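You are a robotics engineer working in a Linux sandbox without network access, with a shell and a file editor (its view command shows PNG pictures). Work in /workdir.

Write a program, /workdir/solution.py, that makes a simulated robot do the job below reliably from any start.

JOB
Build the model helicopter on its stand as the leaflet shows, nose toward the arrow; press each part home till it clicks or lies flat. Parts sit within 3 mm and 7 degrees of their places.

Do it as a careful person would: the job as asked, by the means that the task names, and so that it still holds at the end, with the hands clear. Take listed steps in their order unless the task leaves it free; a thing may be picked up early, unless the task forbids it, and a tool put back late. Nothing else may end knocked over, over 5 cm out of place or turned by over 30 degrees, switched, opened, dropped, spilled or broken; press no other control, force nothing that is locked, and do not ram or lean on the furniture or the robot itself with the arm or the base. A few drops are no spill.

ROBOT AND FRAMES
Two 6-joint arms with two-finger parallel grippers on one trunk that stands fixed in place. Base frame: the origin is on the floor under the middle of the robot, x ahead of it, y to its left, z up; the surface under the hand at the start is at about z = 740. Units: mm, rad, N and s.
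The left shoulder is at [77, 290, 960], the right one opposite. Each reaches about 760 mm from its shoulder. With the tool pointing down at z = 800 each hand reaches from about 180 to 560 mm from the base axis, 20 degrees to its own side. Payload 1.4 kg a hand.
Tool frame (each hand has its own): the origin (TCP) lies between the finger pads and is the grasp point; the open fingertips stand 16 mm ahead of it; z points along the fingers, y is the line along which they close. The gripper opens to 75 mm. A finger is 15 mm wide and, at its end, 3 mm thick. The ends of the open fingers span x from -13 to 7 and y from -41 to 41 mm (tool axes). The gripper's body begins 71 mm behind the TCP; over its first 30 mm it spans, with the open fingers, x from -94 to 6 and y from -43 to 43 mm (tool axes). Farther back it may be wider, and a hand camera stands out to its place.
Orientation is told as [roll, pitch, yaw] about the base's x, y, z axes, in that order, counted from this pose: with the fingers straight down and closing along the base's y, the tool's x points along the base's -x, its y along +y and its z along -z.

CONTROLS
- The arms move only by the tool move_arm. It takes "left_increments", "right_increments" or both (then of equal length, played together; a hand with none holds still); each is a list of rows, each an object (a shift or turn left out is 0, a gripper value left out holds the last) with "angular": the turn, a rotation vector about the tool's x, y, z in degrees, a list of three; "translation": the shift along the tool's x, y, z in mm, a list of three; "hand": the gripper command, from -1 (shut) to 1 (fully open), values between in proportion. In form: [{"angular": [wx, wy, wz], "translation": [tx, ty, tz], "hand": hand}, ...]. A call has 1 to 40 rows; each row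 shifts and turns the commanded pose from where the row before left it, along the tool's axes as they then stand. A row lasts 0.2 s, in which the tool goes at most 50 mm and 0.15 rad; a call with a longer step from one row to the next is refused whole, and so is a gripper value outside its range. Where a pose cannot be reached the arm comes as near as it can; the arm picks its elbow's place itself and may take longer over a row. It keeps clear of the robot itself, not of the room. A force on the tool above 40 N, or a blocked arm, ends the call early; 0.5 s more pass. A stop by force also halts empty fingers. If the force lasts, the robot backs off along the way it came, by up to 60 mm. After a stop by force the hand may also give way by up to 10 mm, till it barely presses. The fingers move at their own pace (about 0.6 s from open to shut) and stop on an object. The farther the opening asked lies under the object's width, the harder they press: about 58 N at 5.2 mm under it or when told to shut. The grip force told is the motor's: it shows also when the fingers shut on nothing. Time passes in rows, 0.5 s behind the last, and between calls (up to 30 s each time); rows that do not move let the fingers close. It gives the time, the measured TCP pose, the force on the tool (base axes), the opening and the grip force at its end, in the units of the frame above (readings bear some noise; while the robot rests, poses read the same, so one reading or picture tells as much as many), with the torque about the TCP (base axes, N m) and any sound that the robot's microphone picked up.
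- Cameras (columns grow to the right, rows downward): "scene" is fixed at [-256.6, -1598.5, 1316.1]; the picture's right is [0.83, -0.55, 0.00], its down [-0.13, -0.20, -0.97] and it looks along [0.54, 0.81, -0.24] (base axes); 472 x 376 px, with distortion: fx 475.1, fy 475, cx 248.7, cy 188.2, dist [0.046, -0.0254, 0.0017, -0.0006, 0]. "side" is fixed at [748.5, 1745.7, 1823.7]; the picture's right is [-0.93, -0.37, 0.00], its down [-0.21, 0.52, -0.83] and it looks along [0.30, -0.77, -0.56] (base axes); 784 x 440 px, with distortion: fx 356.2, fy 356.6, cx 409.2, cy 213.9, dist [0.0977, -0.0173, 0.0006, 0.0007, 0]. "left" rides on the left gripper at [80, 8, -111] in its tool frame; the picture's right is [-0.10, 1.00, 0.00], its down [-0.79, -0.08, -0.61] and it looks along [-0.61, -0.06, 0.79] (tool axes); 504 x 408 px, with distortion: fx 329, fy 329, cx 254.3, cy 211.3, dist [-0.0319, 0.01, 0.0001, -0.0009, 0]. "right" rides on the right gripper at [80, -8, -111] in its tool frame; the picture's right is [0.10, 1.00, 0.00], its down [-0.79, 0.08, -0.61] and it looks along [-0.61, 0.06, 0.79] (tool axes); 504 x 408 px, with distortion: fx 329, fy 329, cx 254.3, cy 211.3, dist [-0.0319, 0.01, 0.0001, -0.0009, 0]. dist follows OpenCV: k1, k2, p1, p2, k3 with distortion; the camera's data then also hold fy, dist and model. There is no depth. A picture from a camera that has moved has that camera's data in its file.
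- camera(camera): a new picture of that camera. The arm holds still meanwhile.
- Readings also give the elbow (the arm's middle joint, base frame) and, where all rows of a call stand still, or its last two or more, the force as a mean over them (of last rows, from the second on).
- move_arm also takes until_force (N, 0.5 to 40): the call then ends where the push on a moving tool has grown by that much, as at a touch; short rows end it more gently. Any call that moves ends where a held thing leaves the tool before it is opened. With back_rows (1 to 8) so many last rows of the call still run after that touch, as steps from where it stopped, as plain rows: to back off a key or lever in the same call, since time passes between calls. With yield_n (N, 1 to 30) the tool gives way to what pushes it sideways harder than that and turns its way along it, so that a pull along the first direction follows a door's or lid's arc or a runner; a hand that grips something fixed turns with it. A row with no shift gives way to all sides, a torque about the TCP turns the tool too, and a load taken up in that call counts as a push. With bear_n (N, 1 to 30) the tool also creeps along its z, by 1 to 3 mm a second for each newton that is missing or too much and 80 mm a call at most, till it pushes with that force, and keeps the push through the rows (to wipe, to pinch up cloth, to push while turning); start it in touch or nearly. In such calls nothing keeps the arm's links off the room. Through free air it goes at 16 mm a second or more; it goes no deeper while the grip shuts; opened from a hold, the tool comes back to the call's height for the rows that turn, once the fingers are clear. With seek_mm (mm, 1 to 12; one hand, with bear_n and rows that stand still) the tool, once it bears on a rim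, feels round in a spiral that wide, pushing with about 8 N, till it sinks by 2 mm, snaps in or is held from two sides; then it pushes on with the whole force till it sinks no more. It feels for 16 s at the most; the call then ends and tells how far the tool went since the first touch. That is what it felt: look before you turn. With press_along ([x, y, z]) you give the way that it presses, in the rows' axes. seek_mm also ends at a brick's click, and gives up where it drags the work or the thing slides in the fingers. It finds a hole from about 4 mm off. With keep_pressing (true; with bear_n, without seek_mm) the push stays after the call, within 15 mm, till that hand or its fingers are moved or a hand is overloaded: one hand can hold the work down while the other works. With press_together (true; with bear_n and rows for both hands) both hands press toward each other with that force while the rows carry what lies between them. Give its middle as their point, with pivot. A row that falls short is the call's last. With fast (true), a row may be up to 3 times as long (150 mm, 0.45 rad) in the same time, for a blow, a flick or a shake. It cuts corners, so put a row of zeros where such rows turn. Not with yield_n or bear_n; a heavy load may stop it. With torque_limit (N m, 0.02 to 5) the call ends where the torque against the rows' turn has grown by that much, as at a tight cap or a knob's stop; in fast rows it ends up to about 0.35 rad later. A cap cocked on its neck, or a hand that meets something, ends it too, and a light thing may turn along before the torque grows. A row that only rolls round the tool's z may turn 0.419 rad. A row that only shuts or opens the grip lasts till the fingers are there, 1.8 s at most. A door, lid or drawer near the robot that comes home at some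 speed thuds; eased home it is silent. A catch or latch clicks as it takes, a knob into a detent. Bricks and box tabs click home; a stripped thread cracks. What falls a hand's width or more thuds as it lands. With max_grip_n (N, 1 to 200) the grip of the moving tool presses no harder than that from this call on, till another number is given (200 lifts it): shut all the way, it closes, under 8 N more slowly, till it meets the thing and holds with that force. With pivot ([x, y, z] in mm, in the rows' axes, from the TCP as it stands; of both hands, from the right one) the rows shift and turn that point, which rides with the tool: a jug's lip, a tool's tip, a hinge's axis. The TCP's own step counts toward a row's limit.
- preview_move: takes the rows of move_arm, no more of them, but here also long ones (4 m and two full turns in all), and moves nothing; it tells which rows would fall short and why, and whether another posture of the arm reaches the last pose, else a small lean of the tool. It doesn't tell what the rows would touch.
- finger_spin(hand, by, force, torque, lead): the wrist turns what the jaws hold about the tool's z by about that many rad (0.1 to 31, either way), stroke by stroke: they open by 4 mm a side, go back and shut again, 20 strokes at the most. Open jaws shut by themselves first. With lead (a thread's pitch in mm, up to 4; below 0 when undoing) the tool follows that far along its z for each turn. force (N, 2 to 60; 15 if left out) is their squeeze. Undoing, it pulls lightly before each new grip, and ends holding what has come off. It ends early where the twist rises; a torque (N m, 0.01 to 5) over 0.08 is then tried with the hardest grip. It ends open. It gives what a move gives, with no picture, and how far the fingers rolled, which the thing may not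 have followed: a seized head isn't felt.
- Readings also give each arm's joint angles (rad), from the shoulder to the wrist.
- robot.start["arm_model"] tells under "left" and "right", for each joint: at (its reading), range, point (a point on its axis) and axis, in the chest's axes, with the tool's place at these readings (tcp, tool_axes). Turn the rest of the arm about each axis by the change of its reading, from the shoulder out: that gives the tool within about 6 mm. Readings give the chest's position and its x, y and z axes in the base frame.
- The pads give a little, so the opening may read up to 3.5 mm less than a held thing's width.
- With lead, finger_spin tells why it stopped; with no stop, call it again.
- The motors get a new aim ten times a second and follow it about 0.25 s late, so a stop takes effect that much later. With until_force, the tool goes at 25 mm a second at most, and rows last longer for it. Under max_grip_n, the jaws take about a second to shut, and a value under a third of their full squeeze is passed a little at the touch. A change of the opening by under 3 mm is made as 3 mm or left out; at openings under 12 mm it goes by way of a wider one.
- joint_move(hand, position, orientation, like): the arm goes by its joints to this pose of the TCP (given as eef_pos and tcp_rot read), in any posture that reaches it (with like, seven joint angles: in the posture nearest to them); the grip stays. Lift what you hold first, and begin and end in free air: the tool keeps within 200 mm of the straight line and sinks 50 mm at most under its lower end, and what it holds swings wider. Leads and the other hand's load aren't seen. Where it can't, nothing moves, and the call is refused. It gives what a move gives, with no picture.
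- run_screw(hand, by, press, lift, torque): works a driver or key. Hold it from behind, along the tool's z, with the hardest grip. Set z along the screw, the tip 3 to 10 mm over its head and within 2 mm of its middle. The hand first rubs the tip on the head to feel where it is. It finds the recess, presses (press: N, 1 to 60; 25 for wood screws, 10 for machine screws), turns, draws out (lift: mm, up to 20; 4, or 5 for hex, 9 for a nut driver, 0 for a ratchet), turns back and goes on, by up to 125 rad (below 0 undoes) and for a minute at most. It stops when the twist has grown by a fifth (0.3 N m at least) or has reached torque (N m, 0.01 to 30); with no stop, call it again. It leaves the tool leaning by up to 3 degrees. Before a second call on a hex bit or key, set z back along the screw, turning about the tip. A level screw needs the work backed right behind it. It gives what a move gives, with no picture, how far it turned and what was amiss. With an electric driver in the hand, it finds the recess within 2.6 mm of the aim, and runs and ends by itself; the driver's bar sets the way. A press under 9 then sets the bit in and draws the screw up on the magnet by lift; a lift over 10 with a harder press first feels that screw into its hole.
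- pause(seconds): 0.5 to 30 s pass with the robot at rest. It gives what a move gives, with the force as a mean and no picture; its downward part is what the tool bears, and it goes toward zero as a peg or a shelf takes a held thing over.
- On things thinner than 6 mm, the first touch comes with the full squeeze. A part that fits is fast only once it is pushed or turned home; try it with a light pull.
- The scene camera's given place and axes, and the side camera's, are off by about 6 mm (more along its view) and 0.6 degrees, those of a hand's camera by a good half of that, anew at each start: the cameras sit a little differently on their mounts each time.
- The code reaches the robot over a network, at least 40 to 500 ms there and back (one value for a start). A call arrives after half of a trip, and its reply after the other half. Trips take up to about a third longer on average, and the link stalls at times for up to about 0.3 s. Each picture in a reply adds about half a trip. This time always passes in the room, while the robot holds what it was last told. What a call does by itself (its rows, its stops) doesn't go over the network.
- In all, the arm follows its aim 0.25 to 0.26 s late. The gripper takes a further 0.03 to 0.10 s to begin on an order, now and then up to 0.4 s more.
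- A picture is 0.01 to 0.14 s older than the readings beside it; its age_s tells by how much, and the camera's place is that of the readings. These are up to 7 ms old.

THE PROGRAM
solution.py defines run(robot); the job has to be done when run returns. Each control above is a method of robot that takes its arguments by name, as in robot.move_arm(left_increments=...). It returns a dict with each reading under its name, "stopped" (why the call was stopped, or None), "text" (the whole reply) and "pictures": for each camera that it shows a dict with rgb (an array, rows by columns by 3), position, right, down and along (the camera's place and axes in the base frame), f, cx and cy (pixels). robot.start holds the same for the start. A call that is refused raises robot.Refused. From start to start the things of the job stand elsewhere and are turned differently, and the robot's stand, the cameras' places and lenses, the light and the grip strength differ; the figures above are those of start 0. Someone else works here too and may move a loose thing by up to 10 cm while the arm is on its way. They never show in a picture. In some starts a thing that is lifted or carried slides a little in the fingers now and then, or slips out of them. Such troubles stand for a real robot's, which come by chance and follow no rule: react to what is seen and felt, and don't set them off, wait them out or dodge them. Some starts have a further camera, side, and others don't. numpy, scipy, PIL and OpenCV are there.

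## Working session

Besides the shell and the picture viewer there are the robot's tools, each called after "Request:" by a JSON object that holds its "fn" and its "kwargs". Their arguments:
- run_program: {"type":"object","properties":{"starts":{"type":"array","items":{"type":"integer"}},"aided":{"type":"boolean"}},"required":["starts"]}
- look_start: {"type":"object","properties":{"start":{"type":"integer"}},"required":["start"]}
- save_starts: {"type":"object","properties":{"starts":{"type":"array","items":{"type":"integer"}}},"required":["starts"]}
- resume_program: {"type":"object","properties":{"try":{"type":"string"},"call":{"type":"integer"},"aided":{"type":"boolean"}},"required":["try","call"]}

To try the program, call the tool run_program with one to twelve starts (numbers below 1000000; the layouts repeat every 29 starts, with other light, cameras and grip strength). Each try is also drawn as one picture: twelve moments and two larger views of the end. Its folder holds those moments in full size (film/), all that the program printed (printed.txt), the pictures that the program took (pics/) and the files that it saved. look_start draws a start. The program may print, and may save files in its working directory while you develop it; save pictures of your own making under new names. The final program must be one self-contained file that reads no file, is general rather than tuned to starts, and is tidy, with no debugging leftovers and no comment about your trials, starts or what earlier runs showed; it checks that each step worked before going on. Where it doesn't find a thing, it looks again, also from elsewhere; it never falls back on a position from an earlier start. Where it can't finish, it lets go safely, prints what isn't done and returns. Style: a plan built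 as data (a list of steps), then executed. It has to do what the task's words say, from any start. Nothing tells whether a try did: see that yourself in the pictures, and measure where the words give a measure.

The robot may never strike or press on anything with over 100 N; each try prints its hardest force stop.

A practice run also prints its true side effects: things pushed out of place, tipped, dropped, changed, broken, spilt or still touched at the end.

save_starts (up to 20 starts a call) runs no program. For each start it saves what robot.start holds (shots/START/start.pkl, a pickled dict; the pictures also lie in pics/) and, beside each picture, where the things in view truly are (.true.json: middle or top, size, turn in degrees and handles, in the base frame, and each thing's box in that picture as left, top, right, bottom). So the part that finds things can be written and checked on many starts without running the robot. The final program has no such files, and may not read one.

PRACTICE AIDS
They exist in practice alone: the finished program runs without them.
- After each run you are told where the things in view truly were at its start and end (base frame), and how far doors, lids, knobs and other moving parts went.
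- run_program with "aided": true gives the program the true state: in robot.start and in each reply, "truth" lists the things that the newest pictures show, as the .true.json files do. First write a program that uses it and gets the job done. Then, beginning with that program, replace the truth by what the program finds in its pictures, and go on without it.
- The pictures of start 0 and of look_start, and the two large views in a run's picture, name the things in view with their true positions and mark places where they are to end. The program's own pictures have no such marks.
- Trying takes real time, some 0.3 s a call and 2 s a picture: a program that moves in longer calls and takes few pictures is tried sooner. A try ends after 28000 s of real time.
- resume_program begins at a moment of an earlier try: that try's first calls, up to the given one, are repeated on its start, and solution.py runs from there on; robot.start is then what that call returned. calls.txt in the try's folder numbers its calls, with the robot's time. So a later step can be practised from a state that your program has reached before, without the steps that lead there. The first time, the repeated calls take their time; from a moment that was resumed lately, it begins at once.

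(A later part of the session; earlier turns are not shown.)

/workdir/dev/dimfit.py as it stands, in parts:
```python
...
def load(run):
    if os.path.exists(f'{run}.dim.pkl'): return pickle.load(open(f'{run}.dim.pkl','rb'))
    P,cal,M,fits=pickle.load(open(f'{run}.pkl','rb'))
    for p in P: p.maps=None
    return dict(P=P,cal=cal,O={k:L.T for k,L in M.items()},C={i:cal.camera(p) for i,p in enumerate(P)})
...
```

```bash
cd /workdir; cat src/a_geometry.py src/b_arm.py
```

```text
import cv2
import numpy as np
from scipy import ndimage
from scipy.spatial import ConvexHull
from scipy.spatial.transform import Rotation

# ---------------------------------------------------------------- geometry (mm, rad)

TABLE = 740.0
UP = np.array([0.0, 0.0, 1.0])
DEG = np.pi / 180


def rx(a):
    c, s = np.cos(a), np.sin(a)
    return np.array([[1, 0, 0], [0, c, -s], [0, s, c]])


def ry(a):
    c, s = np.cos(a), np.sin(a)
    return np.array([[c, 0, s], [0, 1, 0], [-s, 0, c]])


def rz(a):
    c, s = np.cos(a), np.sin(a)
    return np.array([[c, -s, 0], [s, c, 0], [0, 0, 1]])


def pose(R=None, p=(0, 0, 0)):
    T = np.eye(4)
    if R is not None:
        T[:3, :3] = R
    T[:3, 3] = p
    return T


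def shift(x, y, z):
    return pose(p=(x, y, z))


def inv(T):
    return pose(T[:3, :3].T, -T[:3, :3].T @ T[:3, 3])


def move(T, points):
    return np.asarray(points, float) @ T[:3, :3].T + T[:3, 3]


def norm(v):
    return np.linalg.norm(v, axis=-1)


def unit(v):
    return np.asarray(v, float) / np.maximum(norm(v)[..., None], 1e-12)


def twist(x):
    """Pose from a rotation vector x[:3] and a shift x[3:]."""
    return pose(cv2.Rodrigues(np.array(x[:3], float))[0], x[3:])


def untwist(T):
    return np.r_[Rotation.from_matrix(T[:3, :3]).as_rotvec(), T[:3, 3]]


def adjoint(T):
    """Carries a small twist from the frame T into the frame that T is given in."""
    A = np.zeros((6, 6))
    A[:3, :3] = A[3:, 3:] = T[:3, :3]
    A[3:, :3] = np.cross(T[:3, 3], T[:3, :3].T).T
    return A


def carry(T, cov):
    return adjoint(T) @ cov @ adjoint(T).T


def spread(turn, travel):
    """Covariance of a twist from its deviations in degrees and mm, each one number or three."""
    return np.diag(np.r_[np.ones(3) * turn * DEG, np.ones(3) * travel] ** 2)


def box(x0, x1, y0, y1, z0, z1):
    return np.array([[x, y, z] for x in (x0, x1) for y in (y0, y1) for z in (z0, z1)], float)


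def drum(r, z0, z1, x=0.0, sides=24):
    a = np.arange(sides) * 2 * np.pi / sides
    r *= 1.5 - 0.5 * np.cos(np.pi / sides)
    return np.array([[x + r * np.cos(b), r * np.sin(b), z] for b in a for z in (z0, z1)])


def rod(a, b, r):
    w = unit(np.subtract(b, a))
    u = unit(np.cross(w, UP))
    return a + drum(r, 0, norm(np.subtract(b, a)), sides=12) @ np.array([u, np.cross(w, u), w])


def plate(corners, thickness):
    return np.vstack([np.add(corners, 0.5 * s * np.array(thickness)) for s in (-1, 1)])


class Shape:
    """A rigid thing made of convex solids, each given as its corners and its colour."""

    def __init__(self, solids, step=1.5):
        self.pieces = list(solids)
        self.vertices = np.vstack([corners for corners, _ in self.pieces])
        self.solids, self.views, edges, first = [], {}, [], 0
        for corners, _ in self.pieces:
            hull = ConvexHull(corners)
            planes = hull.equations[np.unique(hull.equations.round(4), axis=0, return_index=True)[1]]
            middle = (corners.min(0) + corners.max(0)) / 2
            self.solids.append((planes, middle, norm(corners - middle).max()))
            for f, (triangle, neighbours) in enumerate(zip(hull.simplices + first, hull.neighbors)):
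                for k, g in enumerate(neighbours):
                    n, m = hull.equations[f, :3], hull.equations[g, :3]
                    if g > f and n @ m < 0.9999:
                        edges.append((triangle[k - 1], triangle[k - 2], n, m))
            first += len(corners)
        a, b, n, m = (np.array(column) for column in zip(*edges))
        along = self.vertices[b] - self.vertices[a]
        count = np.maximum(1, np.round(norm(along) / step)).astype(int)
        e = np.repeat(np.arange(len(a)), count)
        share = np.concatenate([(np.arange(c) + 0.5) / c for c in count])[:, None]
        self.ends, self.share = (a[e], b[e]), share  # DEV
        self.point = self.vertices[a[e]] + share * along[e]
        self.tangent, self.length = unit(along[e]), (norm(along) / count)[e]
        self.faces, self.sharp = (n[e], m[e]), (n * m).sum(1)[e] < 0.75
        self.middle = (self.vertices.min(0) + self.vertices.max(0)) / 2
        self.radius = norm(self.vertices - self.middle).max()

    def hit(self, eye, rays, grow=0.0):
        """Where eye + t * ray first enters the shape: t (inf for a miss) and the solid's number."""
        best, which, way = np.full(len(rays), np.inf), np.full(len(rays), -1), unit(rays)
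        for index, (planes, middle, radius) in enumerate(self.solids):
            to = middle - eye
            near = np.flatnonzero(to @ to - (way @ to) ** 2 < (radius + 2 * abs(grow)) ** 2)
            if len(near):
                rate = rays[near] @ planes[:, :3].T
                t = (grow - planes[:, 3] - planes[:, :3] @ eye) / np.where(np.abs(rate) < 1e-9, 1e-9, rate)
                enter, leave = np.where(rate < 0, t, -np.inf).max(1), np.where(rate >= 0, t, np.inf).min(1)
                good = (enter < leave) & (enter > 0) & (enter < best[near])
                best[near[good]], which[near[good]] = enter[good], index
        return best, which

    def clearance(self, points, limit=20.0):
        """How far the nearest of these points lies outside the shape (below 0: inside), up to a limit."""
        points = points[norm(points - self.middle) < self.radius + limit]
        for planes, middle, radius in self.solids if len(points) else ():
            near = points[norm(points - middle) < radius + limit]
            if len(near):
                limit = min(limit, (near @ planes[:, :3].T + planes[:, 3]).max(1).min())
        return limit

    def looks(self, direction):
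        """Sample points that show from this direction, with their colours and weights; None is the surround."""
        key = tuple(np.round(2.6 * unit(direction)))
        if key not in self.views:
            w = unit(key)
            u = unit(np.cross(w, [0.6, 0.7, 0.4]))
            axes = np.array([u, np.cross(w, u)])
            flat = (self.vertices - self.middle) @ axes.T
            pitch = max(0.8, np.sqrt(np.ptp(flat, axis=0).prod()) / 70)
            grid = np.stack(np.meshgrid(*(np.arange(c.min() - 8, c.max() + 8, pitch) for c in flat.T)), -1)
            eye = self.middle + 2000 * w
            rays = self.middle + grid.reshape(-1, 2) @ axes - eye
            t, which = self.hit(eye, rays)
            gap, nearest = ndimage.distance_transform_edt(which.reshape(grid.shape[:2]) < 0, return_indices=True)
            points = eye + t.reshape(gap.shape)[tuple(nearest)].reshape(-1, 1) * rays
            colours = np.array([colour for _, colour in self.pieces] + [None])[which]
            groups = {c: np.flatnonzero(colours == c) for c in dict.fromkeys(colours) if c}
            weights = {c: np.sqrt(len(k)) for c, k in groups.items()}
            counts = {c: int(np.ceil(90 * weights[c] / sum(weights.values()))) for c in groups}
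            groups[None], counts[None] = np.flatnonzero(np.abs(gap.ravel() * pitch - 5) < 2), 50
            dice = np.random.default_rng(0)
            k = np.concatenate([dice.choice(groups[c], counts[c], len(groups[c]) < counts[c]) for c in groups])
            self.views[key] = points[k], colours[k]
        return self.views[key]
from a_geometry import *
# ---------------------------------------------------------------- the arms

SIDE = {"left": 1.0, "right": -1.0}
FINGERS_DOWN = np.diag([-1.0, 1.0, -1.0])
JOINT_LOW = np.array([-2.583, -1.535, 0.35, -1.48, 0.1, -2.03])
JOINT_HIGH = np.array([3.019, 2.0, 3.0, 1.48, 3.0, 2.03])
UPPER_ARM, FOREARM, WRIST, WRIST_TO_TCP = 264.0, np.array([245.0, 0, 60.0]), 74.0, np.array([44.0, 0, 166.3])
CAMERA_MOUNT = {"left": twist([-0.4959, -0.5483, 1.603, 80.1, 8.2, -110.8]),
                "right": twist([-0.5327, -0.4844, 1.4168, 80.4, -7.9, -112.2])}


def shoulder(side):
    return np.array([60.0, 300.0 * SIDE[side], 960.0])


def chain(side, q):
    """The tool's pose, and a point on each joint's axis with that axis."""
    s = SIDE[side]
    A = rz(-s * q[0])
    B = A @ ry(q[1] + q[2] + q[3] - np.pi)
    C = B @ rx(s * (q[4] - np.pi / 2))
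    R = C @ rz(s * q[5]) @ FINGERS_DOWN
    links = [shoulder(side), 20 * A[:, 0], UPPER_ARM * A @ ry(q[1])[:, 2], A @ ry(q[1] + q[2] - np.pi / 2) @ FOREARM,
             -WRIST * B[:, 2], np.zeros(3)]
    points = np.cumsum(links, axis=0)
    axes = np.array([-s * UP, A[:, 1], A[:, 1], A[:, 1], s * B[:, 0], s * C[:, 2]])
    return pose(R, points[-1] + R @ WRIST_TO_TCP), points, axes


def forward(side, q):
    return chain(side, q)[0]


def backward(side, T):
    """Joint angles for tool poses (any number at once), and how far each set is inside its limits."""
    s, R = SIDE[side], T[..., :3, :3]
    x, y, z = np.moveaxis(T[..., :3, 3] - R @ WRIST_TO_TCP - shoulder(side), -1, 0)
    a = np.arctan2(y, x)
    M = R @ FINGERS_DOWN
    ahead, aside = (np.cos(a)[..., None] * M[..., 0, :] + np.sin(a)[..., None] * M[..., 1, :],
                    np.cos(a)[..., None] * M[..., 1, :] - np.sin(a)[..., None] * M[..., 0, :])
    b = np.arctan2(ahead[..., 2], M[..., 2, 2])
    r, z, fore = np.hypot(x, y) - 20 + WRIST * np.sin(b), z + WRIST * np.cos(b), norm(FOREARM)
    k = (r * r + z * z - UPPER_ARM ** 2 - fore ** 2) / (2 * UPPER_ARM * fore)
    bend = np.arccos(np.clip(k, -1, 1))
    q2 = np.arctan2(r, z) - np.arctan2(fore * np.sin(bend), UPPER_ARM + fore * np.cos(bend))
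    q3 = bend + np.arctan2(FOREARM[2], FOREARM[0])
    q = np.stack([-s * a, q2, q3, b + np.pi - q2 - q3, np.pi / 2 - s * np.arcsin(np.clip(aside[..., 2], -1, 1)),
                  s * np.arctan2(aside[..., 0], aside[..., 1])], -1)
    return q, np.minimum(np.minimum(q - JOINT_LOW, JOINT_HIGH - q).min(-1), 2 * (0.97 - k))


def weight_on_joints(q):
    """The arm's own weight on each joint, in proportion."""
    _, upper, fore, hand, lean, _ = np.moveaxis(q, -1, 0)
    hand = upper + fore + hand - np.pi
    fore = np.cos(upper + fore - np.pi / 2 - 0.24) - 0.3 * np.sin(hand)
    return np.stack([0 * fore, np.sin(upper) + 0.6 * fore, fore, -np.sin(hand), -np.cos(hand) * np.cos(lean), 0 * fore], -1)
```

```bash
cd /workdir; cat src/d_vision.py
```

```text
from b_arm import *
# ---------------------------------------------------------------- pictures

COLOURS = [None, "dark", "light", "slate", "red", "blue", "green", "gold", "brown"]


def ramp(x, low, high):
    return np.clip((x - low) / (high - low), 0, 1)


def sample(image, uv):
    uv = uv.astype(np.float32)
    return cv2.remap(image, uv[..., 0], uv[..., 1], cv2.INTER_LINEAR, borderMode=cv2.BORDER_REPLICATE)


def table_colour(images):
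    """The commonest colour in the half of these pictures that the fingers leave free."""
    logs = np.log(np.vstack([image[:len(image) // 2:3, ::3].reshape(-1, 3) for image in images]) + 8.0)
    tint = logs - logs[:, 1:2]
    near = np.ones(len(logs), bool)
    for width in (0.25, 0.12, 0.06):
        near = norm(tint - np.median(tint[near], axis=0)) < width
    return np.median(tint[near], axis=0) + np.median(logs[near, 1])


class Picture:
    """A hand camera's picture, freed of distortion, with the joint angles at which it was taken."""

    def __init__(self, data, side, opening, table):
        K = np.array([[data["f"], 0, data["cx"]], [0, data.get("fy", data["f"]), data["cy"]], [0, 0, 1]])
        self.f, self.c, self.size = np.diag(K)[:2], K[:2, 2], np.array(data["rgb"].shape[1::-1])
        maps = cv2.initUndistortRectifyMap(K, np.array(data.get("dist", [0] * 5), float), None, K,
                                           tuple(self.size), cv2.CV_32FC1)
        rgb = cv2.remap(data["rgb"].astype(np.float32), *maps, cv2.INTER_CUBIC, borderMode=cv2.BORDER_REPLICATE)
        self.rgb = cv2.GaussianBlur(np.clip(rgb, 0, 255), (0, 0), 0.6)
        axes = Rotation.from_matrix(np.array([data["right"], data["down"], data["along"]]).T).as_matrix()
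        self.q = backward(side, pose(axes, data["position"]) @ inv(CAMERA_MOUNT[side]))[0]
        self.side, self.opening, self.table, self.maps = side, opening, table, None

    def project(self, points):
        return points[..., :2] / np.maximum(points[..., 2:], 1.0) * self.f + self.c

    def rays(self, uv):
        return np.c_[(np.asarray(uv, float) - self.c) / self.f, np.ones(len(uv))]

    def inside(self, uv, border=3):
        return ((uv > border) & (uv < self.size - 1 - border)).all(-1)

    def colour_maps(self):
        """For each of COLOURS, how well each pixel fits it; the first is the bare table."""
        if self.maps is None:
            logs = np.log(self.rgb + 8) - self.table
            a, b, light = logs[..., 0] - logs[..., 1], logs[..., 2] - logs[..., 1], logs.mean(-1)
            cool, plain = 0.87 * b - 0.5 * a, ramp(np.abs(0.87 * a + 0.5 * b), 0.18, 0.1)
            self.maps = np.array([
                ramp(np.hypot(a, b / 1.4), 0.09, 0.045) * ramp(light, -0.95, -0.6),
                ramp(light, -0.4, -0.65) * plain * ramp(cool, 0.55, 0.42),
                ramp(light, -0.7, -0.35) * plain * ramp(cool, 0.04, 0.12) * ramp(cool, 0.42, 0.34),
                ramp(light, -1.0, -0.7) * plain * ramp(cool, 0.28, 0.35) * ramp(cool, 0.62, 0.52),
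                ramp(a, 0.12, 0.3) * ramp(b, -0.15, -0.03),
                ramp(cool, 0.42, 0.55),
                ramp(a, -0.08, -0.2) * ramp(b, 0.1, 0.0),
                ramp(b, -0.1, -0.28) * ramp(a, -0.25, -0.15),
                ramp(a, 0.04, 0.09) * ramp(a, 0.33, 0.25) * ramp(b, 0.04, -0.02) * ramp(b, -0.4, -0.28)], np.float32)
        return self.maps

    def covered(self, shapes, margin):
        """The pixels behind these (shape, pose in the camera's frame) pairs."""
        mask = np.zeros(self.size[::-1], np.uint8)
        for shape, T in shapes:
            for corners, _ in shape.pieces:
                points = move(T, corners)
                if points[:, 2].min() > 5:
                    cv2.fillConvexPoly(mask, cv2.convexHull(self.project(points).round().astype(np.int32)), 1)
        return cv2.dilate(mask, np.ones((2 * margin + 1,) * 2, np.uint8)) > 0


def visible_edges(picture, shape, T, others=(), outline_only=False):
    """The edge samples of a shape at pose T (camera frame) that the picture should show."""
    eye = inv(T)[:3, 3]
    back = eye - shape.point
    a, b = ((back * face).sum(1) > 0 for face in shape.faces)
    k = np.flatnonzero((a != b) | (shape.sharp & a & b & (not outline_only)))
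    X = move(T, shape.point[k])
    keep = (X[:, 2] > 30) & picture.inside(picture.project(X))
    k, X = k[keep], X[keep]
    keep = shape.hit(eye, -back[k], -0.15)[0] > (99 if outline_only else 0.999)
    for other, place, grow in others:
        keep &= other.hit(inv(place)[:3, 3], X @ place[:3, :3], grow)[0] > 0.999
    return k[keep]


def edge_profiles(picture, shape, T, k, reach):
    """Contrast across each edge sample, how a twist of the shape moves the sample, and its weight."""
    X = move(T, shape.point[k])
    uv = picture.project(X)
    along = picture.project(X + shape.tangent[k] @ T[:3, :3].T) - uv
    t = unit(along)
    n = t[:, ::-1] * [1, -1]
    steps = np.arange(-reach - 1, reach + 1.01, 0.5)
    places = uv[:, None] + steps[:, None] * n[:, None]
    shades = sum(sample(picture.rgb, places + a * t[:, None]) for a in (-1, 0, 1)) / 3
    slope = norm(shades[:, 2:] - shades[:, :-2])
    contrast = slope / ((shades[:, 2:] + shades[:, :-2]).mean(2) / 2 + 25)
    a = n * picture.f / X[:, 2:]
    g = np.c_[a, -(a * X[:, :2]).sum(1) / X[:, 2]] @ T[:3, :3]
    weight = np.minimum(norm(along) * shape.length[k] / 3, 1)
    return steps[1:-1], slope, contrast, np.c_[np.cross(shape.point[k], g), g], weight


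def nearest_edges(steps, slope, contrast, reach):
    """Offset and strength of the likeliest edge in each profile."""
    peak = (slope[:, 1:-1] >= slope[:, 2:]) & (slope[:, 1:-1] > slope[:, :-2])
    strength = peak * contrast[:, 1:-1]
    j = (strength / (strength + 0.15) * np.exp(-(steps[1:-1] / reach) ** 2)).argmax(1)
    i = np.arange(len(j))
    a, b, c = slope[i, j], slope[i, j + 1], slope[i, j + 2]
    offset = steps[j + 1] + np.clip(0.25 * (a - c) / np.minimum(a - 2 * b + c, -1e-6), -0.5, 0.5)
    return offset, strength[i, j] ** 2 / (strength[i, j] ** 2 + 0.08 ** 2)


class Fit:
    """The pose (camera frame) at which a shape's edges lie best on a picture's, near a guess with a covariance."""

    def __init__(self, picture, shape, guess, cov, others=(), outline_only=False):
        self.T, self.quality, self.seen = guess, 0.0, 0.0
        self.info, self.pull, self.cov = np.zeros((6, 6)), np.zeros(6), cov
        prior = np.linalg.inv(cov)
        for reach in (None, 3.0, 2.0, 1.5, 1.5):
            if reach != 1.5:
                k = visible_edges(picture, shape, self.T, others, outline_only)
            if len(k) < 8:
                return
            if reach is None:
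                self.T = guess @ twist(self.search(picture, shape, k[::1 + len(k) // 500], cov))
                continue
            steps, slope, contrast, J, weight = edge_profiles(picture, shape, self.T, k, reach)
            offset, strength = nearest_edges(steps, slope, contrast, reach)
            away, step = untwist(inv(guess) @ self.T), np.zeros(6)
            for _ in range(3):
                w = weight * strength / (1 + ((offset - J @ step) / (0.35 * reach)) ** 2)
                self.info, pull = J.T @ (J * w[:, None]), J.T @ (w * offset)
                step = np.linalg.solve(self.info + prior, pull - prior @ away)
            self.T, self.pull = self.T @ twist(step), pull - self.info @ step
        self.seen, self.cov = weight.sum(), np.linalg.inv(self.info + prior)
        self.quality = (weight * strength * (np.abs(offset - J @ step) < 1)).sum() / self.seen

    def search(self, picture, shape, k, cov):
        """Tries twists drawn from the covariance, ever closer round the best of them."""
        J = edge_profiles(picture, shape, self.T, k, 0)[3]
        reach = np.clip(np.ceil(3 * np.percentile(np.sqrt(((J @ cov) * J).sum(1)), 90)), 2, 40)
        steps, _, contrast, J, weight = edge_profiles(picture, shape, self.T, k, reach)
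        strength = contrast / (contrast + 0.12)
        strength -= ndimage.uniform_filter1d(strength, 17, axis=1)
        root, dice, best = np.linalg.cholesky(cov), np.random.default_rng(0), np.zeros((1, 6))
        for width, keep in ((1.0, 24), (0.4, 12), (0.16, 6), (0.07, 1)):
            blurred = ndimage.gaussian_filter1d(strength, max(0.3 * width * reach, 0.5), axis=1)
            tries = np.vstack([best, np.repeat(best, 900 // len(best), 0) + width * dice.normal(size=(900 // len(best) * len(best), 6))])
            index = np.clip(np.round(2 * (tries @ root.T @ J.T - steps[0])), 0, len(steps) - 1).astype(int)
            score = blurred[np.arange(len(k)), index] @ weight
            best = tries[np.argsort(0.004 * abs(score.max()) * (tries ** 2).sum(1) - score)[:keep]]
        return root @ best[0]


def placed(x, y, turn, rest):
    return pose(rz(turn), (x, y, 0)) @ rest


class Finder:
    """Finds things that lie on the table in one picture, by their colours."""

    def __init__(self, picture, camera, hidden):
        self.picture, self.camera, self.view = picture, camera, inv(camera)
        self.scale = picture.f[0] / (1.15 * (camera[2, 3] - TABLE))
        self.maps = picture.colour_maps() * ~hidden
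        self.known = np.pad(~hidden[2:-2, 2:-2], 2)
        wide = np.ones((2 * int(round(2.5 * self.scale)) + 1,) * 2, np.uint8)
        self.rough = np.array([self.maps[0]] + [cv2.dilate(m, wide) for m in self.maps[1:]])

    def scores(self, shape, rest, turn, spots, maps):
        """How well the shape, resting so and turned so, fits the picture at each of these spots."""
        T = placed(*spots.mean(0), turn, rest)
        points, colours = shape.looks(move(inv(T), self.camera[:3, 3]) - shape.middle)
        X = move(self.view @ placed(0, 0, turn, rest), points) + (spots @ self.view[:3, :2].T)[:, None]
        u, v = np.moveaxis(np.clip(self.picture.project(X) + 0.5, 0, self.picture.size - 1).astype(int), -1, 0)
        layer = np.array([COLOURS.index(c) for c in colours])
        match, known, own = maps[layer, v, u], self.known[v, u], layer > 0
        inner, outer = ((match * known)[:, k].sum(1) / (known[:, k].sum(1) + 1e-6) for k in (own, ~own))
        return inner * np.sqrt(outer) * ramp(known.mean(1), 0.3, 0.75) * (0.8 + 0.2 * known.mean(1))

    def polish(self, shape, rest, x, y, turn):
        around = np.array([[i, j] for i in (0, -1, 1) for j in (0, -1, 1)])
        for step in (3.0, 2.0, 2.0, 1.0, 1.0):
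            turns = turn + np.array([0, -1, 1]) * min(1.5 * step / shape.radius, 0.2)
            centre = np.array([x, y]) + move(placed(0, 0, turn, rest), shape.middle)[:2]
            spots = [centre - move(placed(0, 0, t, rest), shape.middle)[:2] + step * around for t in turns]
            scores = np.array([self.scores(shape, rest, t, s, self.maps) for t, s in zip(turns, spots)])
            i, j = np.unravel_index(scores.argmax(), scores.shape)
            (x, y), turn = spots[i][j], turns[i]
        return scores.max(), placed(x, y, turn, rest)

    def find(self, shape, rests, near=None, within=np.inf):
        """The likeliest (score, pose) pairs; the search starts from the colour of the shape's first solid."""
        key = self.maps[COLOURS.index(shape.pieces[0][1])] > 0.4
        size = int(self.scale * (60 + shape.radius))
        key &= cv2.blur(self.maps[0], (size, size)) > 0.12 * cv2.blur(self.known.astype(np.float32), (size, size))
        v, u = np.nonzero(key)
        cell = max(2, int(4 * self.scale))
        first = np.unique(v // cell * 1000 + u // cell, return_index=True)[1]
        rays = self.picture.rays(np.c_[u[first], v[first]]) @ self.camera[:3, :3].T
        rays, found = rays[rays[:, 2] < -0.3], []
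        for rest, period in rests:
            anchor = move(rest, shape.solids[0][1])
            seeds = self.camera[:2, 3] + rays[:, :2] * (anchor[2] - self.camera[2, 3]) / rays[:, 2:]
            seeds = seeds[(seeds[:, 0] > 120) & (seeds[:, 0] < 850)]
            if near is not None:
                seeds = seeds[norm(seeds - near[:2]) < within + shape.radius]
            patch = np.unique(np.round(seeds / 150), axis=0, return_inverse=True)[1].ravel()
            for group in (seeds[patch == i] for i in range(patch.max(initial=-1) + 1)):
                turns = np.arange(0, max(period, 0.01), min(7 / shape.radius, 0.4))
                spots = [group - (rz(t) @ anchor)[:2] for t in turns]
                scores = np.array([self.scores(shape, rest, t, s, self.rough) for t, s in zip(turns, spots)])
                for _ in range(3):
                    i, j = np.unravel_index(scores.argmax(), scores.shape)
                    if scores[i, j] > 0.4:
                        found.append((scores[i, j], rest, *spots[i][j], turns[i]))
                    scores[np.ix_(np.cos(turns - turns[i]) > 0.5, norm(group - group[j]) < 15)] = 0
        found.sort(key=lambda f: -f[0])
        return sorted((self.polish(shape, *f[1:]) for f in found[:10]), key=lambda f: -f[0])
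```

```bash
cd /workdir; cat src/e_calibration.py; cat dev/pm.py
```

```text
from d_vision import *
# ---------------------------------------------------------------- where the hands truly are

# The errors of an arm: six joint offsets, six sags under its weight, twists of its foot and of its camera.
USUAL_ERRORS = np.r_[np.zeros(6), 0, 0.5, 0.3, 0.85, -0.55, np.zeros(13)] * DEG
ERROR_DOUBT = np.r_[np.full(6, 1.8 * DEG), np.full(6, 0.25 * DEG), np.full(3, 0.5 * DEG), 1.5, 1.5, 3,
                    np.full(3, 0.35 * DEG), 2.5, 2.5, 4.5]
PICTURE_DOUBT = spread(0.12, 0.45)


class Landmark:
    """A thing at rest on the table, for as long as it stays where it is."""

    def __init__(self, T):
        self.T, self.column = T, None

    def freedom(self):
        """Its own twists for a turn about the vertical and for shifts along x and y."""
        R = self.T[:3, :3]
        return np.array([np.r_[R[2], 0, 0, 0], np.r_[0, 0, 0, R[0]], np.r_[0, 0, 0, R[1]]]).T


class Calibration:
    """The errors of both arms and their cameras, solved together with the landmarks' places."""

    def __init__(self):
        self.errors = dict.fromkeys(SIDE, USUAL_ERRORS)
        self.columns = {side: 24 * i + np.arange(24) for i, side in enumerate(SIDE)}
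        self.cov, self.landmarks, self.sightings = np.diag(np.tile(ERROR_DOUBT, 2) ** 2), [], []

    def mount(self, side):
        return CAMERA_MOUNT[side] @ twist(self.errors[side][18:])

    def foot(self, side):
        return shift(*shoulder(side)) @ twist(self.errors[side][12:18]) @ shift(*-shoulder(side))

    def slack(self, side, q):
        return self.errors[side][:6] + self.errors[side][6:12] * weight_on_joints(q)

    def tool(self, side, q):
        return self.foot(side) @ forward(side, q + self.slack(side, q))

    def camera(self, picture):
        return self.tool(picture.side, picture.q) @ self.mount(picture.side)

    def reading(self, side, T):
        """The joint readings at which the tool truly has the pose T, and how far they are inside the limits."""
        q, room = backward(side, inv(self.foot(side)) @ T)
        q = q - self.slack(side, q - self.slack(side, q))
        return q, np.minimum(room, np.minimum(q - JOINT_LOW, JOINT_HIGH - q).min(-1))

    def predict(self, side, q, landmark):
        """The pose in the camera's frame of a landmark (None: the fingers), and its derivatives."""
        J, k = np.zeros((6, len(self.cov))), self.columns[side]
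        seen = inv(self.mount(side))
        if landmark:
            T, points, axes = chain(side, q + self.slack(side, q))
            local = inv(self.foot(side)) @ landmark.T
            seen, back = seen @ inv(T) @ local, -adjoint(inv(local))
            joints = back @ np.c_[axes, np.cross(points, axes)].T
            J[:, k[:18]] = np.c_[joints, joints * weight_on_joints(q), back @ adjoint(shift(*shoulder(side)))]
            if landmark.column:
                J[:, landmark.column:landmark.column + 3] = landmark.freedom()
        J[:, k[18:]] = -adjoint(inv(seen))
        return seen, J

    def expect(self, picture, landmark):
        """The pose that this picture should show, with its covariance."""
        seen, J = self.predict(picture.side, picture.q, landmark)
        return seen, J @ self.cov @ J.T + carry(inv(seen), PICTURE_DOUBT) * (1 if landmark else 0.1)

    def add(self, picture, landmark, fit, radius):
        if landmark and not landmark.column:
            landmark.column = len(self.cov)
            self.landmarks.append(landmark)
            self.cov = np.pad(self.cov, (0, 3))
            self.cov[-3:, -3:] = np.diag([0.1, 5, 5]) ** 2
        cov = np.linalg.inv(fit.info + np.linalg.inv(spread(20, 50)))
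        depth = np.r_[0, 0, 0, inv(fit.T)[:3, 3]] * (0.15 / radius)
        cov_seen = cov + np.outer(depth, depth) + spread(12 / radius, 0.1)
        cov_seen += carry(inv(fit.T), PICTURE_DOUBT) * bool(landmark)
        self.sightings.append((picture.side, picture.q, landmark, inv(fit.T), cov @ fit.pull, cov_seen))

    def solve(self, rounds=2):
        """Gauss-Newton steps in which sightings that disagree count less."""
        prior = np.r_[np.tile(ERROR_DOUBT, 2) ** -2, np.full(3 * len(self.landmarks), 1e-4)]
        for _ in range(rounds):
            H, g = np.diag(prior), np.zeros(len(prior))
            g[:48] = prior[:48] * np.concatenate([self.errors[side] - USUAL_ERRORS for side in SIDE])
            for side, q, landmark, back, offset, cov in self.sightings:
                seen, J = self.predict(side, q, landmark)
                miss = untwist(back @ seen) - offset
                trust = np.linalg.solve(cov, J).T / (1 + miss @ np.linalg.solve(cov + J @ self.cov @ J.T, miss) / 15)
                H += trust @ J
                g += trust @ miss
            self.cov = np.linalg.inv(H)
            step = -self.cov @ g
            self.errors = {side: self.errors[side] + step[k] for side, k in self.columns.items()}
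            for mark in self.landmarks:
                mark.T = mark.T @ twist(mark.freedom() @ step[mark.column:mark.column + 3])
"""parametric models for fitting dimensions"""
import sys,os,pickle
sys.path.insert(0,'/workdir/src');sys.path.insert(0,'/workdir')
from d_vision import *
np.set_printoptions(precision=2,suppress=True,linewidth=220)
D0=dict(
 st={'l':89.7,'w':51.7,'h':11.7,'z0':0.5,'rx':15.6,'ry':34,'rg':4.1,'rw':3.4,'rh':18.8,'sx0':57.2,'sx1':61.7,'sw':5.75,'sh':16.8,'a0':-46.35,'a1':-68.4,'a2':-85.5,'aw':3.14,'ah':8.68,'ay':6.07},
 ge={'x1':55.1,'y':34.08,'r':2.91,'px':37.93,'py':14.85,'pz0':19.2,'pz1':27.8,'gx':28.1,'gr':2.71,'gh':33.5,'lx':30.08,'ky':27.39,'kz':17.3,'lz':22.5,'lr':2.15},
 fr={'x0':-107.0,'x1':-41.21,'x2':107.0,'w0':23.28,'w1':16.0,'h':8,'t0':-94.85,'t1':-41.15,'tw':20.04,'th':12.8,'i0':-91.68,'i1':-44.23,'iw':12.92,'c':5.05,'m':29.12,'mr':12.7,'mi':9.77,'mh':16.5,'br':6.94,'bh':35.7,'bi':3.27,'rc':65.24,'rl':11.47,'rw':14.42,'rh':12.8,'rt':2.93,'tc':93.82,'tl':11.41,'tw2':11.35,'th2':15.8,'tt':2.89},
 mo=dict(r=9.4,z0=3,z1=26,pr=4.3,z2=35,r0=9.3),
 sh=dict(r=3,z0=24,z1=29,gr=23.3,hr=6.5,hz=37,top=107),
 ta=dict(bl=8,bw=8,bh=30,bz=22,r=2.6,end=122,f0=89,fu0=106,fu1=115,fu=50,fd0=101,fd1=110,fd=0,fb=108,h0=60,h2=74,h3=82,hw=20,hz=25),
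 ro={'r':8.3,'h':13.8,'z':11,'i':3.1,'x1':35.0,'w0':3.74,'w1':10.7,'w2':6.93,'l':134.0,'p':0.12,'s':4.84,'z2':11,'p2':0.12},
 fl={'r':7.75,'h':17.8,'z':13.3,'rr':1.0,'w0':58.01,'w1':71.84,'wr':3.28},
 ca={'x':46.5,'w0':23.38,'h0':43.04,'w1':22.97,'h1':43.68,'w2':23.14,'h2':40.3,'w3':23.68,'h3':33.7,'w4':18.64,'h4':23.59,'w5':10.93,'h5':13.58,'w6':2.99,'h6':3.98,'e':3.16},
 ba=dict(l=22.6,w=11.5,h=17.5),re=dict(l=7.7,w=10.7,h=17.7,a=4.5,b=5),sw=dict(r=12.4,h=11.9,i=3.3),sp=dict(r=7.4,h=17.8,i=3.2),bl=dict(l=24.6,w=19.6,h=29.6,i=3.5),
 fi=dict(z0=16,a0=5,b0=-3,t0=2.5,z1=-10,a1=7,t1=7,z2=-48,a2=7,t2=23,b1=-15,z3=3,b2=-45,z4=-40,g=0,g2=0))
D0['ru']=dict(D0['ro'])
class NS:
    def __init__(s,d): s.__dict__.update(d)
def parts(D,name):
    d=NS(D[KEY[name]])
    if name=='stand':
        top=d.h+.05
        S=[(box(d.a1,d.a0,d.ay-d.aw,d.ay+d.aw,10,top),'gold'),(np.array([[x,d.ay+y,z] for x,y in [(d.a1,d.ah),(d.a1,-d.ah),(d.a2,0)] for z in (10,top)]),'gold'),(box(-d.l,d.l,-d.w,d.w,d.z0,d.h),'slate')]
        for s in (-1,1):
            for t in (-1,1):
                S+=[(box(-d.rx,d.rx,s*d.ry+t*d.rg,s*d.ry+t*(d.rg+d.rw),d.h,d.rh),'dark'),(box(t*d.sx0,t*d.sx1,s*d.ry-d.sw,s*d.ry+d.sw,d.h,d.sh),'dark')]
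        return S
    if name=='gear':
        S=[(box(-d.px,d.px,-d.py,d.py,d.pz0,d.pz1),'light')]
        for s in (-1,1):
            S+=[(rod((-d.x1,s*d.y,3),(d.x1,s*d.y,3),d.r),'light'),(drum(d.gr,d.pz1,d.gh,s*d.gx),'light')]
            for t in (-1,1): S+=[(rod((t*d.lx,s*d.y,3),(t*d.lx,s*d.ky,d.kz),d.lr),'light'),(rod((t*d.lx,s*d.ky,d.kz),(t*d.lx,s*14,d.lz),d.lr),'light')]
        return S
    if name=='frame':
        S=[(box(d.t0,d.t1,-d.tw,d.tw,d.h,d.th),'dark'),(box(d.x0,d.x1,-d.w0,d.w0,0,d.h),'dark'),(box(d.x1,d.x2,-d.w1,d.w1,0,d.h),'dark'),(box(d.i0,d.i1,-d.iw,d.iw,d.h,d.th+.05),'dark')]
        for x,r,i,h in ((d.c-d.m,d.mr,d.mi,d.mh),(d.c+d.m,d.mr,d.mi,d.mh),(d.c,d.br,d.bi,d.bh)): S+=[(drum(r,d.h,h,x),'light'),(drum(i,d.h,h+.05,x),'dark')]
        for x,l,w,t,h in ((d.rc,d.rl,d.rw,d.rt,d.rh),(d.tc,d.tl,d.tw2,d.tt,d.th2)): S+=[(box(x-l,x+l,-w,w,d.h,h),'light'),(box(x-l+t,x+l-t,t-w,w-t,d.h,h+.05),'dark')]
        return S
    if name=='motor': return [(drum(d.r,d.z0,d.z1),'light'),(drum(d.r0,0,d.z0),'dark'),(drum(d.pr,d.z1,d.z2),'gold')]
    if name=='shaft': return [(drum(d.gr,d.z0,d.z1),'light'),(drum(d.r,0,d.top),'light'),(drum(d.hr,d.z1,d.hz),'light')]
    if name=='tail':
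        fin=lambda P:plate([(x,0,z) for x,z in P],(0,1.4,0))
        return [(box(-d.bl,d.bl,-d.bw,d.bw,0,d.bh),'dark'),(rod((d.bl,0,d.bz),(d.end,0,d.bz),d.r),'light'),(fin([(d.f0,d.bz),(d.fu0,d.fu),(d.fu1,d.fu),(d.fb,d.bz)]),'red'),(fin([(d.f0,d.bz),(d.fd0,d.fd),(d.fd1,d.fd),(d.fb,d.bz)]),'red'),
           (plate([(x,y,d.hz) for x,y in [(d.h0,0),(d.h2,d.hw),(d.h3,d.hw),(d.h3,-d.hw),(d.h2,-d.hw)]],(0,0,1.4)),'red')]
    if name in('lower','upper'):
        c='dark' if name=='lower' else 'red';S=[(drum(d.r,0,d.h),c),(drum(d.i,1,d.h+.05),'dark')];p=d.p
        for s in (-1,1): S.append((plate([[s*x,s*(y+o),zz+pp*y] for x,w,o,zz,pp in ((7.5,d.w0,0,d.z,p),(d.x1,d.w1,0,d.z,p),(d.l,d.w2,d.s,d.z2,d.p2)) for y in (-w,w)],(0,0,1.4)),c))
        return S
    if name=='flybar': return [(drum(d.r,0,d.h),'light')]+[x for s in (-1,1) for x in ((rod((s*7,0,d.z),(s*d.w0,0,d.z),d.rr),'light'),(rod((s*d.w0,0,d.z),(s*d.w1,0,d.z),d.wr),'dark'))]
    if name=='canopy':
        a=np.linspace(0,np.pi,15);V=[]
        for i,x in enumerate((d.x,25,8,-9,-26,-39,-d.x)):
            w,h=D['ca'][f'w{i}'],D['ca'][f'h{i}']
            V.append(np.c_[np.full(15,x),w*np.sign(np.cos(a))*np.abs(np.cos(a))**(2/d.e),h*np.abs(np.sin(a))**(2/d.e)])
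        return [(np.vstack(V),'red')]
    if name=='battery': return [(box(-d.l,d.l,-d.w,d.w,0,d.h),'blue')]
    if name=='receiver': return [(box(-d.l,d.l,-d.w,d.w,0,d.h),'green'),(box(-d.a,d.a,-d.b,d.b,10,d.h+.05),'dark')]
    if name in('swash','spacer'): return [(drum(d.r,0,d.h),'blue' if name=='swash' else 'gold'),(drum(d.i,1,d.h+.05),'dark')]
    if name=='block': return [(box(-d.l,d.l,-d.w,d.w,0,d.h),'brown'),(drum(d.i,1,d.h+.05),'dark')]
def fingers(D,w):
    d=NS(D['fi']);S=[]
    for s in (-1,1):
        f=lambda P:np.array([(x,s*(w/2+d.g+y),z) for x,y,z in P],float)
        S+=[(f([(d.a0,0,d.z0),(d.a0,d.t0,d.z0),(d.b0,0,d.z0),(d.b0,d.t0*.8,d.z0),(d.a1,d.t1,d.z1),(d.a1,1,d.z1),(d.b1,0,d.z3),(d.b2,d.g2,d.z4)]),'dark'),
            (f([(d.a1,d.t1,d.z1),(d.a1,1,d.z1),(d.a2,d.t2,d.z2),(d.a2,4,d.z2),(d.b2+2,d.g2+.5,d.z4)]),'dark')]
    return S
def body(w): return Shape([(box(-100,8,-48-w/2,48+w/2,-80,-44),'dark')],step=99)
KEY=dict(stand='st',gear='ge',frame='fr',motor='mo',shaft='sh',tail='ta',lower='ro',upper='ru',flybar='fl',canopy='ca',battery='ba',receiver='re',swash='sw',spacer='sp',block='bl')
NAME={'building stand':'stand','flight battery':'battery','swashplate':'swash','lower rotor':'lower','upper rotor':'upper','rotor spacer':'spacer','landing gear':'gear','helicopter frame':'frame','main shaft':'shaft','tail boom':'tail','shaft block':'block','motor':'motor','receiver':'receiver','canopy':'canopy','flybar':'flybar'}
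def getD():
    D={k:dict(v) for k,v in D0.items()}
    if os.path.exists('/workdir/dev/D.pkl'):
        for k,v in pickle.load(open('/workdir/dev/D.pkl','rb')).items(): D[k].update({a:b for a,b in v.items() if a in D[k]})
    return D
def draw(pic,items,k=2,col=(255,0,255),roi=None,label=None):
    im=cv2.resize((255*(np.clip(pic.rgb[:,:,::-1],0,255)/255)**.8).astype(np.uint8),None,fx=k,fy=k,interpolation=cv2.INTER_CUBIC)
    for i,(s,T) in enumerate(items):
        idx=visible_edges(pic,s,T,[(a,b,0) for j,(a,b) in enumerate(items) if j!=i])
        for u in pic.project(move(T,s.point[idx])): cv2.circle(im,tuple(((u+.5)*k*16-8).astype(int)),8,col,-1,cv2.LINE_AA,4)
    if roi is not None:
        x,y,w,h=[int(v*k) for v in roi];x=int(np.clip(x,0,im.shape[1]-w));y=int(np.clip(y,0,im.shape[0]-h));im=im[y:y+h,x:x+w]
    im=im[::-1,::-1].copy()
    if label is not None: cv2.putText(im,str(label),(5,18),0,.55,(255,255,255),3);cv2.putText(im,str(label),(5,18),0,.55,(0,0,0),1)
    return im
def mont(ims,n,f='/workdir/v/a.png'):
    ims=list(ims)
    while len(ims)%n: ims.append(np.zeros_like(ims[0]))
    cv2.imwrite(f,np.vstack([np.hstack(ims[i:i+n]) for i in range(0,len(ims),n)]))
def loadrun(f):
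    L=pickle.load(open(f'/workdir/runs/{f}/pics.pkl','rb'));tab={h:table_colour([p['rgb'] for p in L if p['hand']==h][:4]) for h in SIDE if any(p['hand']==h for p in L)};P=[]
    for p in L:
        pic=Picture(p,p['hand'],p['w'],tab[p['hand']]);pic.truth=p['truth'];pic.tag=p['tag'];P.append(pic)
    return P
```

```bash
cd /workdir; cat dev/det.py dev/det2.py; python -c "
import pickle
D=pickle.load(open('dev/D.pkl','rb'))
for k,v in D.items(): print(k,{a:round(float(b),2) for a,b in v.items()})
"
```

```text
from pm import *
from e_calibration import *
import time
D=getD();S={n:Shape(parts(D,n)) for n in KEY}
def rest(shape,R):
    return pose(R,(0,0,TABLE-(shape.vertices@R.T)[:,2].min()))
I=np.eye(3);F=2*np.pi
RESTS=dict(stand=[(I,F)],gear=[(I,F/2)],frame=[(I,F)],motor=[(ry(np.pi/2),F)],shaft=[(ry(105*DEG),F),(I,0)],tail=[(I,F),(ry(-8.3*DEG)@rx(np.pi/2),F),(ry(-8.3*DEG)@rx(-np.pi/2),F)],lower=[(I,F/2)],upper=[(I,F/2)],flybar=[(I,F/2)],canopy=[(I,F)],battery=[(I,F/2)],receiver=[(I,F/2)],swash=[(I,0)],spacer=[(I,0)],block=[(I,F/2)])
RESTS={n:[(rest(S[n],R),p) for R,p in v] for n,v in RESTS.items()}
RESTS['shaft'][1][0][2,3]=745.5
def hand(w): return Shape(fingers(D,w)+body(w).pieces,99)
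def hidden(cal,p):
    T=inv(cal.mount[p.side]);m=p.covered([(Shape(fingers(D,p.opening),99),T)],3)
    v=int(p.project(move(T,[5,0,-46]))[1]);m[v:]=True;return m
def calib(P):
    cal=Calibration();st=None
    for p in P:
        T,cov=cal.expect(p,None);f=Fit(p,Shape(fingers(D,p.opening)),T,cov,[(body(p.opening),T,0)],True)
        if p.tag!='survey' and f.quality>.5: cal.add(p,None,f,200);cal.solve()
    for p in sorted(P,key=lambda p:p.tag!='stand'):
        if p.tag!='stand': continue
        oth=[(hand(p.opening),inv(cal.mount[p.side]),1)]
        if st is None:
            c=Finder(p,cal.camera(p),hidden(cal,p)).find(S['stand'],RESTS['stand']);st=Landmark(c[0][1]);print('stand',c[0][0],st.T[:3,3])
            T=inv(cal.camera(p))@st.T;cov=spread([3,3,3],[5,5,8])
        else: T,cov=cal.expect(p,st)
        f=Fit(p,S['stand'],T,cov,oth);e=untwist(inv(T)@f.T)
        if f.quality>.5: cal.add(p,st,f,100);cal.solve(3)
        print(p.side,'q %.2f'%f.quality,int(f.seen),e[:3]/DEG,e[3:],np.sqrt(np.diag(cov))/([DEG]*3+[1]*3))
    return cal,st
def report(cal):
    for h in SIDE: print(h,cal.errors[h]/DEG,untwist(inv(CAMERA_MOUNT[h])@cal.mount[h])/([DEG]*3+[1]*3))
if __name__=='__main__':
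  for run in sys.argv[1:]:
    P=loadrun(run);t=time.time();cal,st=calib(P);report(cal);print(st.T[:3,3],[t['centre'] for t in P[0].truth if 'stand' in t['name']],time.time()-t)
    for side,q,l,back,off,W in cal.sightings:
        if l: seen,_=cal.predict(side,q,l);m=untwist(back@seen)-off;print(side,m[:3]/DEG,m[3:],'%.1f'%(m@W@m))
from det import *
import io,contextlib
def detect(P,cal,verbose=False):
    C=[]
    for i,p in enumerate(P):
        if p.tag!='survey': continue
        F=Finder(p,cal.camera(p),hidden(cal,p))
        for n in KEY:
            if n=='stand': continue
            for sc,T in F.find(S[n],RESTS[n]):
                if sc>.35: C.append((sc,n,T,i))
    return C
if __name__=='__main__':
  for run in sys.argv[1:]:
    P=loadrun(run)
    with contextlib.redirect_stdout(io.StringIO()): cal,st=calib(P)
    t=time.time();C=detect(P,cal);print(run,time.time()-t)
    TR={(NAME[t['name']],tuple(t['centre'])):t for p in P for t in p.truth if t['name'] in NAME}
    for n in KEY:
        if n=='stand': continue
        good,bad={},[]
        for sc,m,T,i in sorted(C,key=lambda c:-c[0]):
            if m!=n: continue
            c=move(T,S[n].middle);k=[k for k in TR if k[0]==n and norm(c[:2]-k[1][:2])<40]
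            if k:
                g=good.setdefault(k[0],{})
                g.setdefault(i,'%.2f'%sc)
            else: bad.append('%.2f@%d(%d,%d)'%(sc,i,c[0],c[1]))
        print(' ',n,[list(g.values()) for g in good.values()],'BAD',bad[:3])
st {'l': 89.7, 'w': 51.7, 'h': 11.86, 'z0': 2.73, 'rx': 15.72, 'ry': 34.09, 'rg': 4.19, 'rw': 3.37, 'rh': 19.08, 'sx0': 57.12, 'sx1': 61.87, 'sw': 5.68, 'sh': 17.17, 'a0': -46.14, 'a1': -68.2, 'a2': -85.86, 'aw': 3.21, 'ah': 8.87, 'ay': 6.14}
ge {'x1': 54.94, 'y': 33.95, 'r': 2.76, 'px': 37.8, 'py': 14.74, 'pz0': 18.28, 'pz1': 26.99, 'gx': 27.97, 'gr': 2.8, 'gh': 32.18, 'lx': 29.97, 'ky': 27.35, 'kz': 16.45, 'lz': 21.81, 'lr': 2.08}
fr {'x0': -107.0, 'x1': -41.12, 'x2': 107.0, 'w0': 23.25, 'w1': 16.0, 'h': 7.51, 't0': -94.77, 't1': -41.15, 'tw': 19.97, 'th': 12.22, 'i0': -91.63, 'i1': -44.26, 'iw': 12.88, 'c': 4.96, 'm': 29.05, 'mr': 12.68, 'mi': 9.7, 'mh': 15.81, 'br': 6.92, 'bh': 34.85, 'bi': 3.2, 'rc': 65.02, 'rl': 11.46, 'rw': 14.42, 'rh': 12.09, 'rt': 2.98, 'tc': 93.59, 'tl': 11.47, 'tw2': 11.39, 'th2': 15.0, 'tt': 2.99}
mo {'r': 9.17, 'z0': 3.09, 'z1': 25.75, 'pr': 3.46, 'z2': 35.0, 'r0': 9.04}
sh {'r': 2.57, 'z0': 24.13, 'z1': 28.57, 'gr': 23.07, 'hr': 6.57, 'hz': 39.87, 'top': 107.0}
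ta {'bl': 8.0, 'bw': 7.5, 'bh': 31.41, 'bz': 23.59, 'r': 2.67, 'end': 122.18, 'f0': 88.18, 'fu0': 107.1, 'fu1': 116.14, 'fu': 49.87, 'fd0': 100.17, 'fd1': 110.19, 'fd': 0.0, 'fb': 107.99, 'h0': 62.26, 'h2': 76.17, 'h3': 83.27, 'hw': 20.02, 'hz': 27.56}
ro {'r': 8.9, 'h': 12.78, 'z': 9.98, 'i': 2.99, 'x1': 34.58, 'w0': 3.49, 'w1': 10.73, 'w2': 6.84, 'l': 134.0, 'p': 0.12, 's': 6.29, 'z2': 10.0, 'p2': 0.12}
fl {'r': 7.64, 'h': 16.45, 'z': 12.15, 'rr': 0.69, 'w0': 58.26, 'w1': 72.06, 'wr': 3.34}
ca {'x': 46.5, 'w0': 23.47, 'h0': 43.09, 'w1': 22.94, 'h1': 43.7, 'w2': 23.11, 'h2': 40.35, 'w3': 23.65, 'h3': 33.53, 'w4': 18.53, 'h4': 23.83, 'w5': 10.9, 'h5': 13.5, 'w6': 3.1, 'h6': 3.74, 'e': 3.13}
ba {'l': 22.44, 'w': 11.41, 'h': 16.74}
re {'l': 7.74, 'w': 10.75, 'h': 17.26, 'a': 4.16, 'b': 5.22}
sw {'r': 12.38, 'h': 11.19, 'i': 3.11}
sp {'r': 7.42, 'h': 16.59, 'i': 3.37}
bl {'l': 24.85, 'w': 19.8, 'h': 29.52, 'i': 3.66}
fi {'z0': 16.0, 'a0': 5.25, 'b0': -5.57, 't0': 2.81, 'z1': -11.11, 'a1': 5.36, 't1': 7.56, 'z2': -48.0, 'a2': 5.47, 't2': 22.83, 'b1': -17.98, 'z3': 2.25, 'b2': -44.78, 'z4': -40.0, 'g': 0.0, 'g2': 0.0}
ru {'r': 8.77, 'h': 12.96, 'z': 10.61, 'i': 2.89, 'x1': 35.05, 'w0': 3.48, 'w1': 10.63, 'w2': 6.53, 'l': 134.0, 'p': -0.12, 's': 6.42, 'z2': 10.49, 'p2': -0.12}
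```

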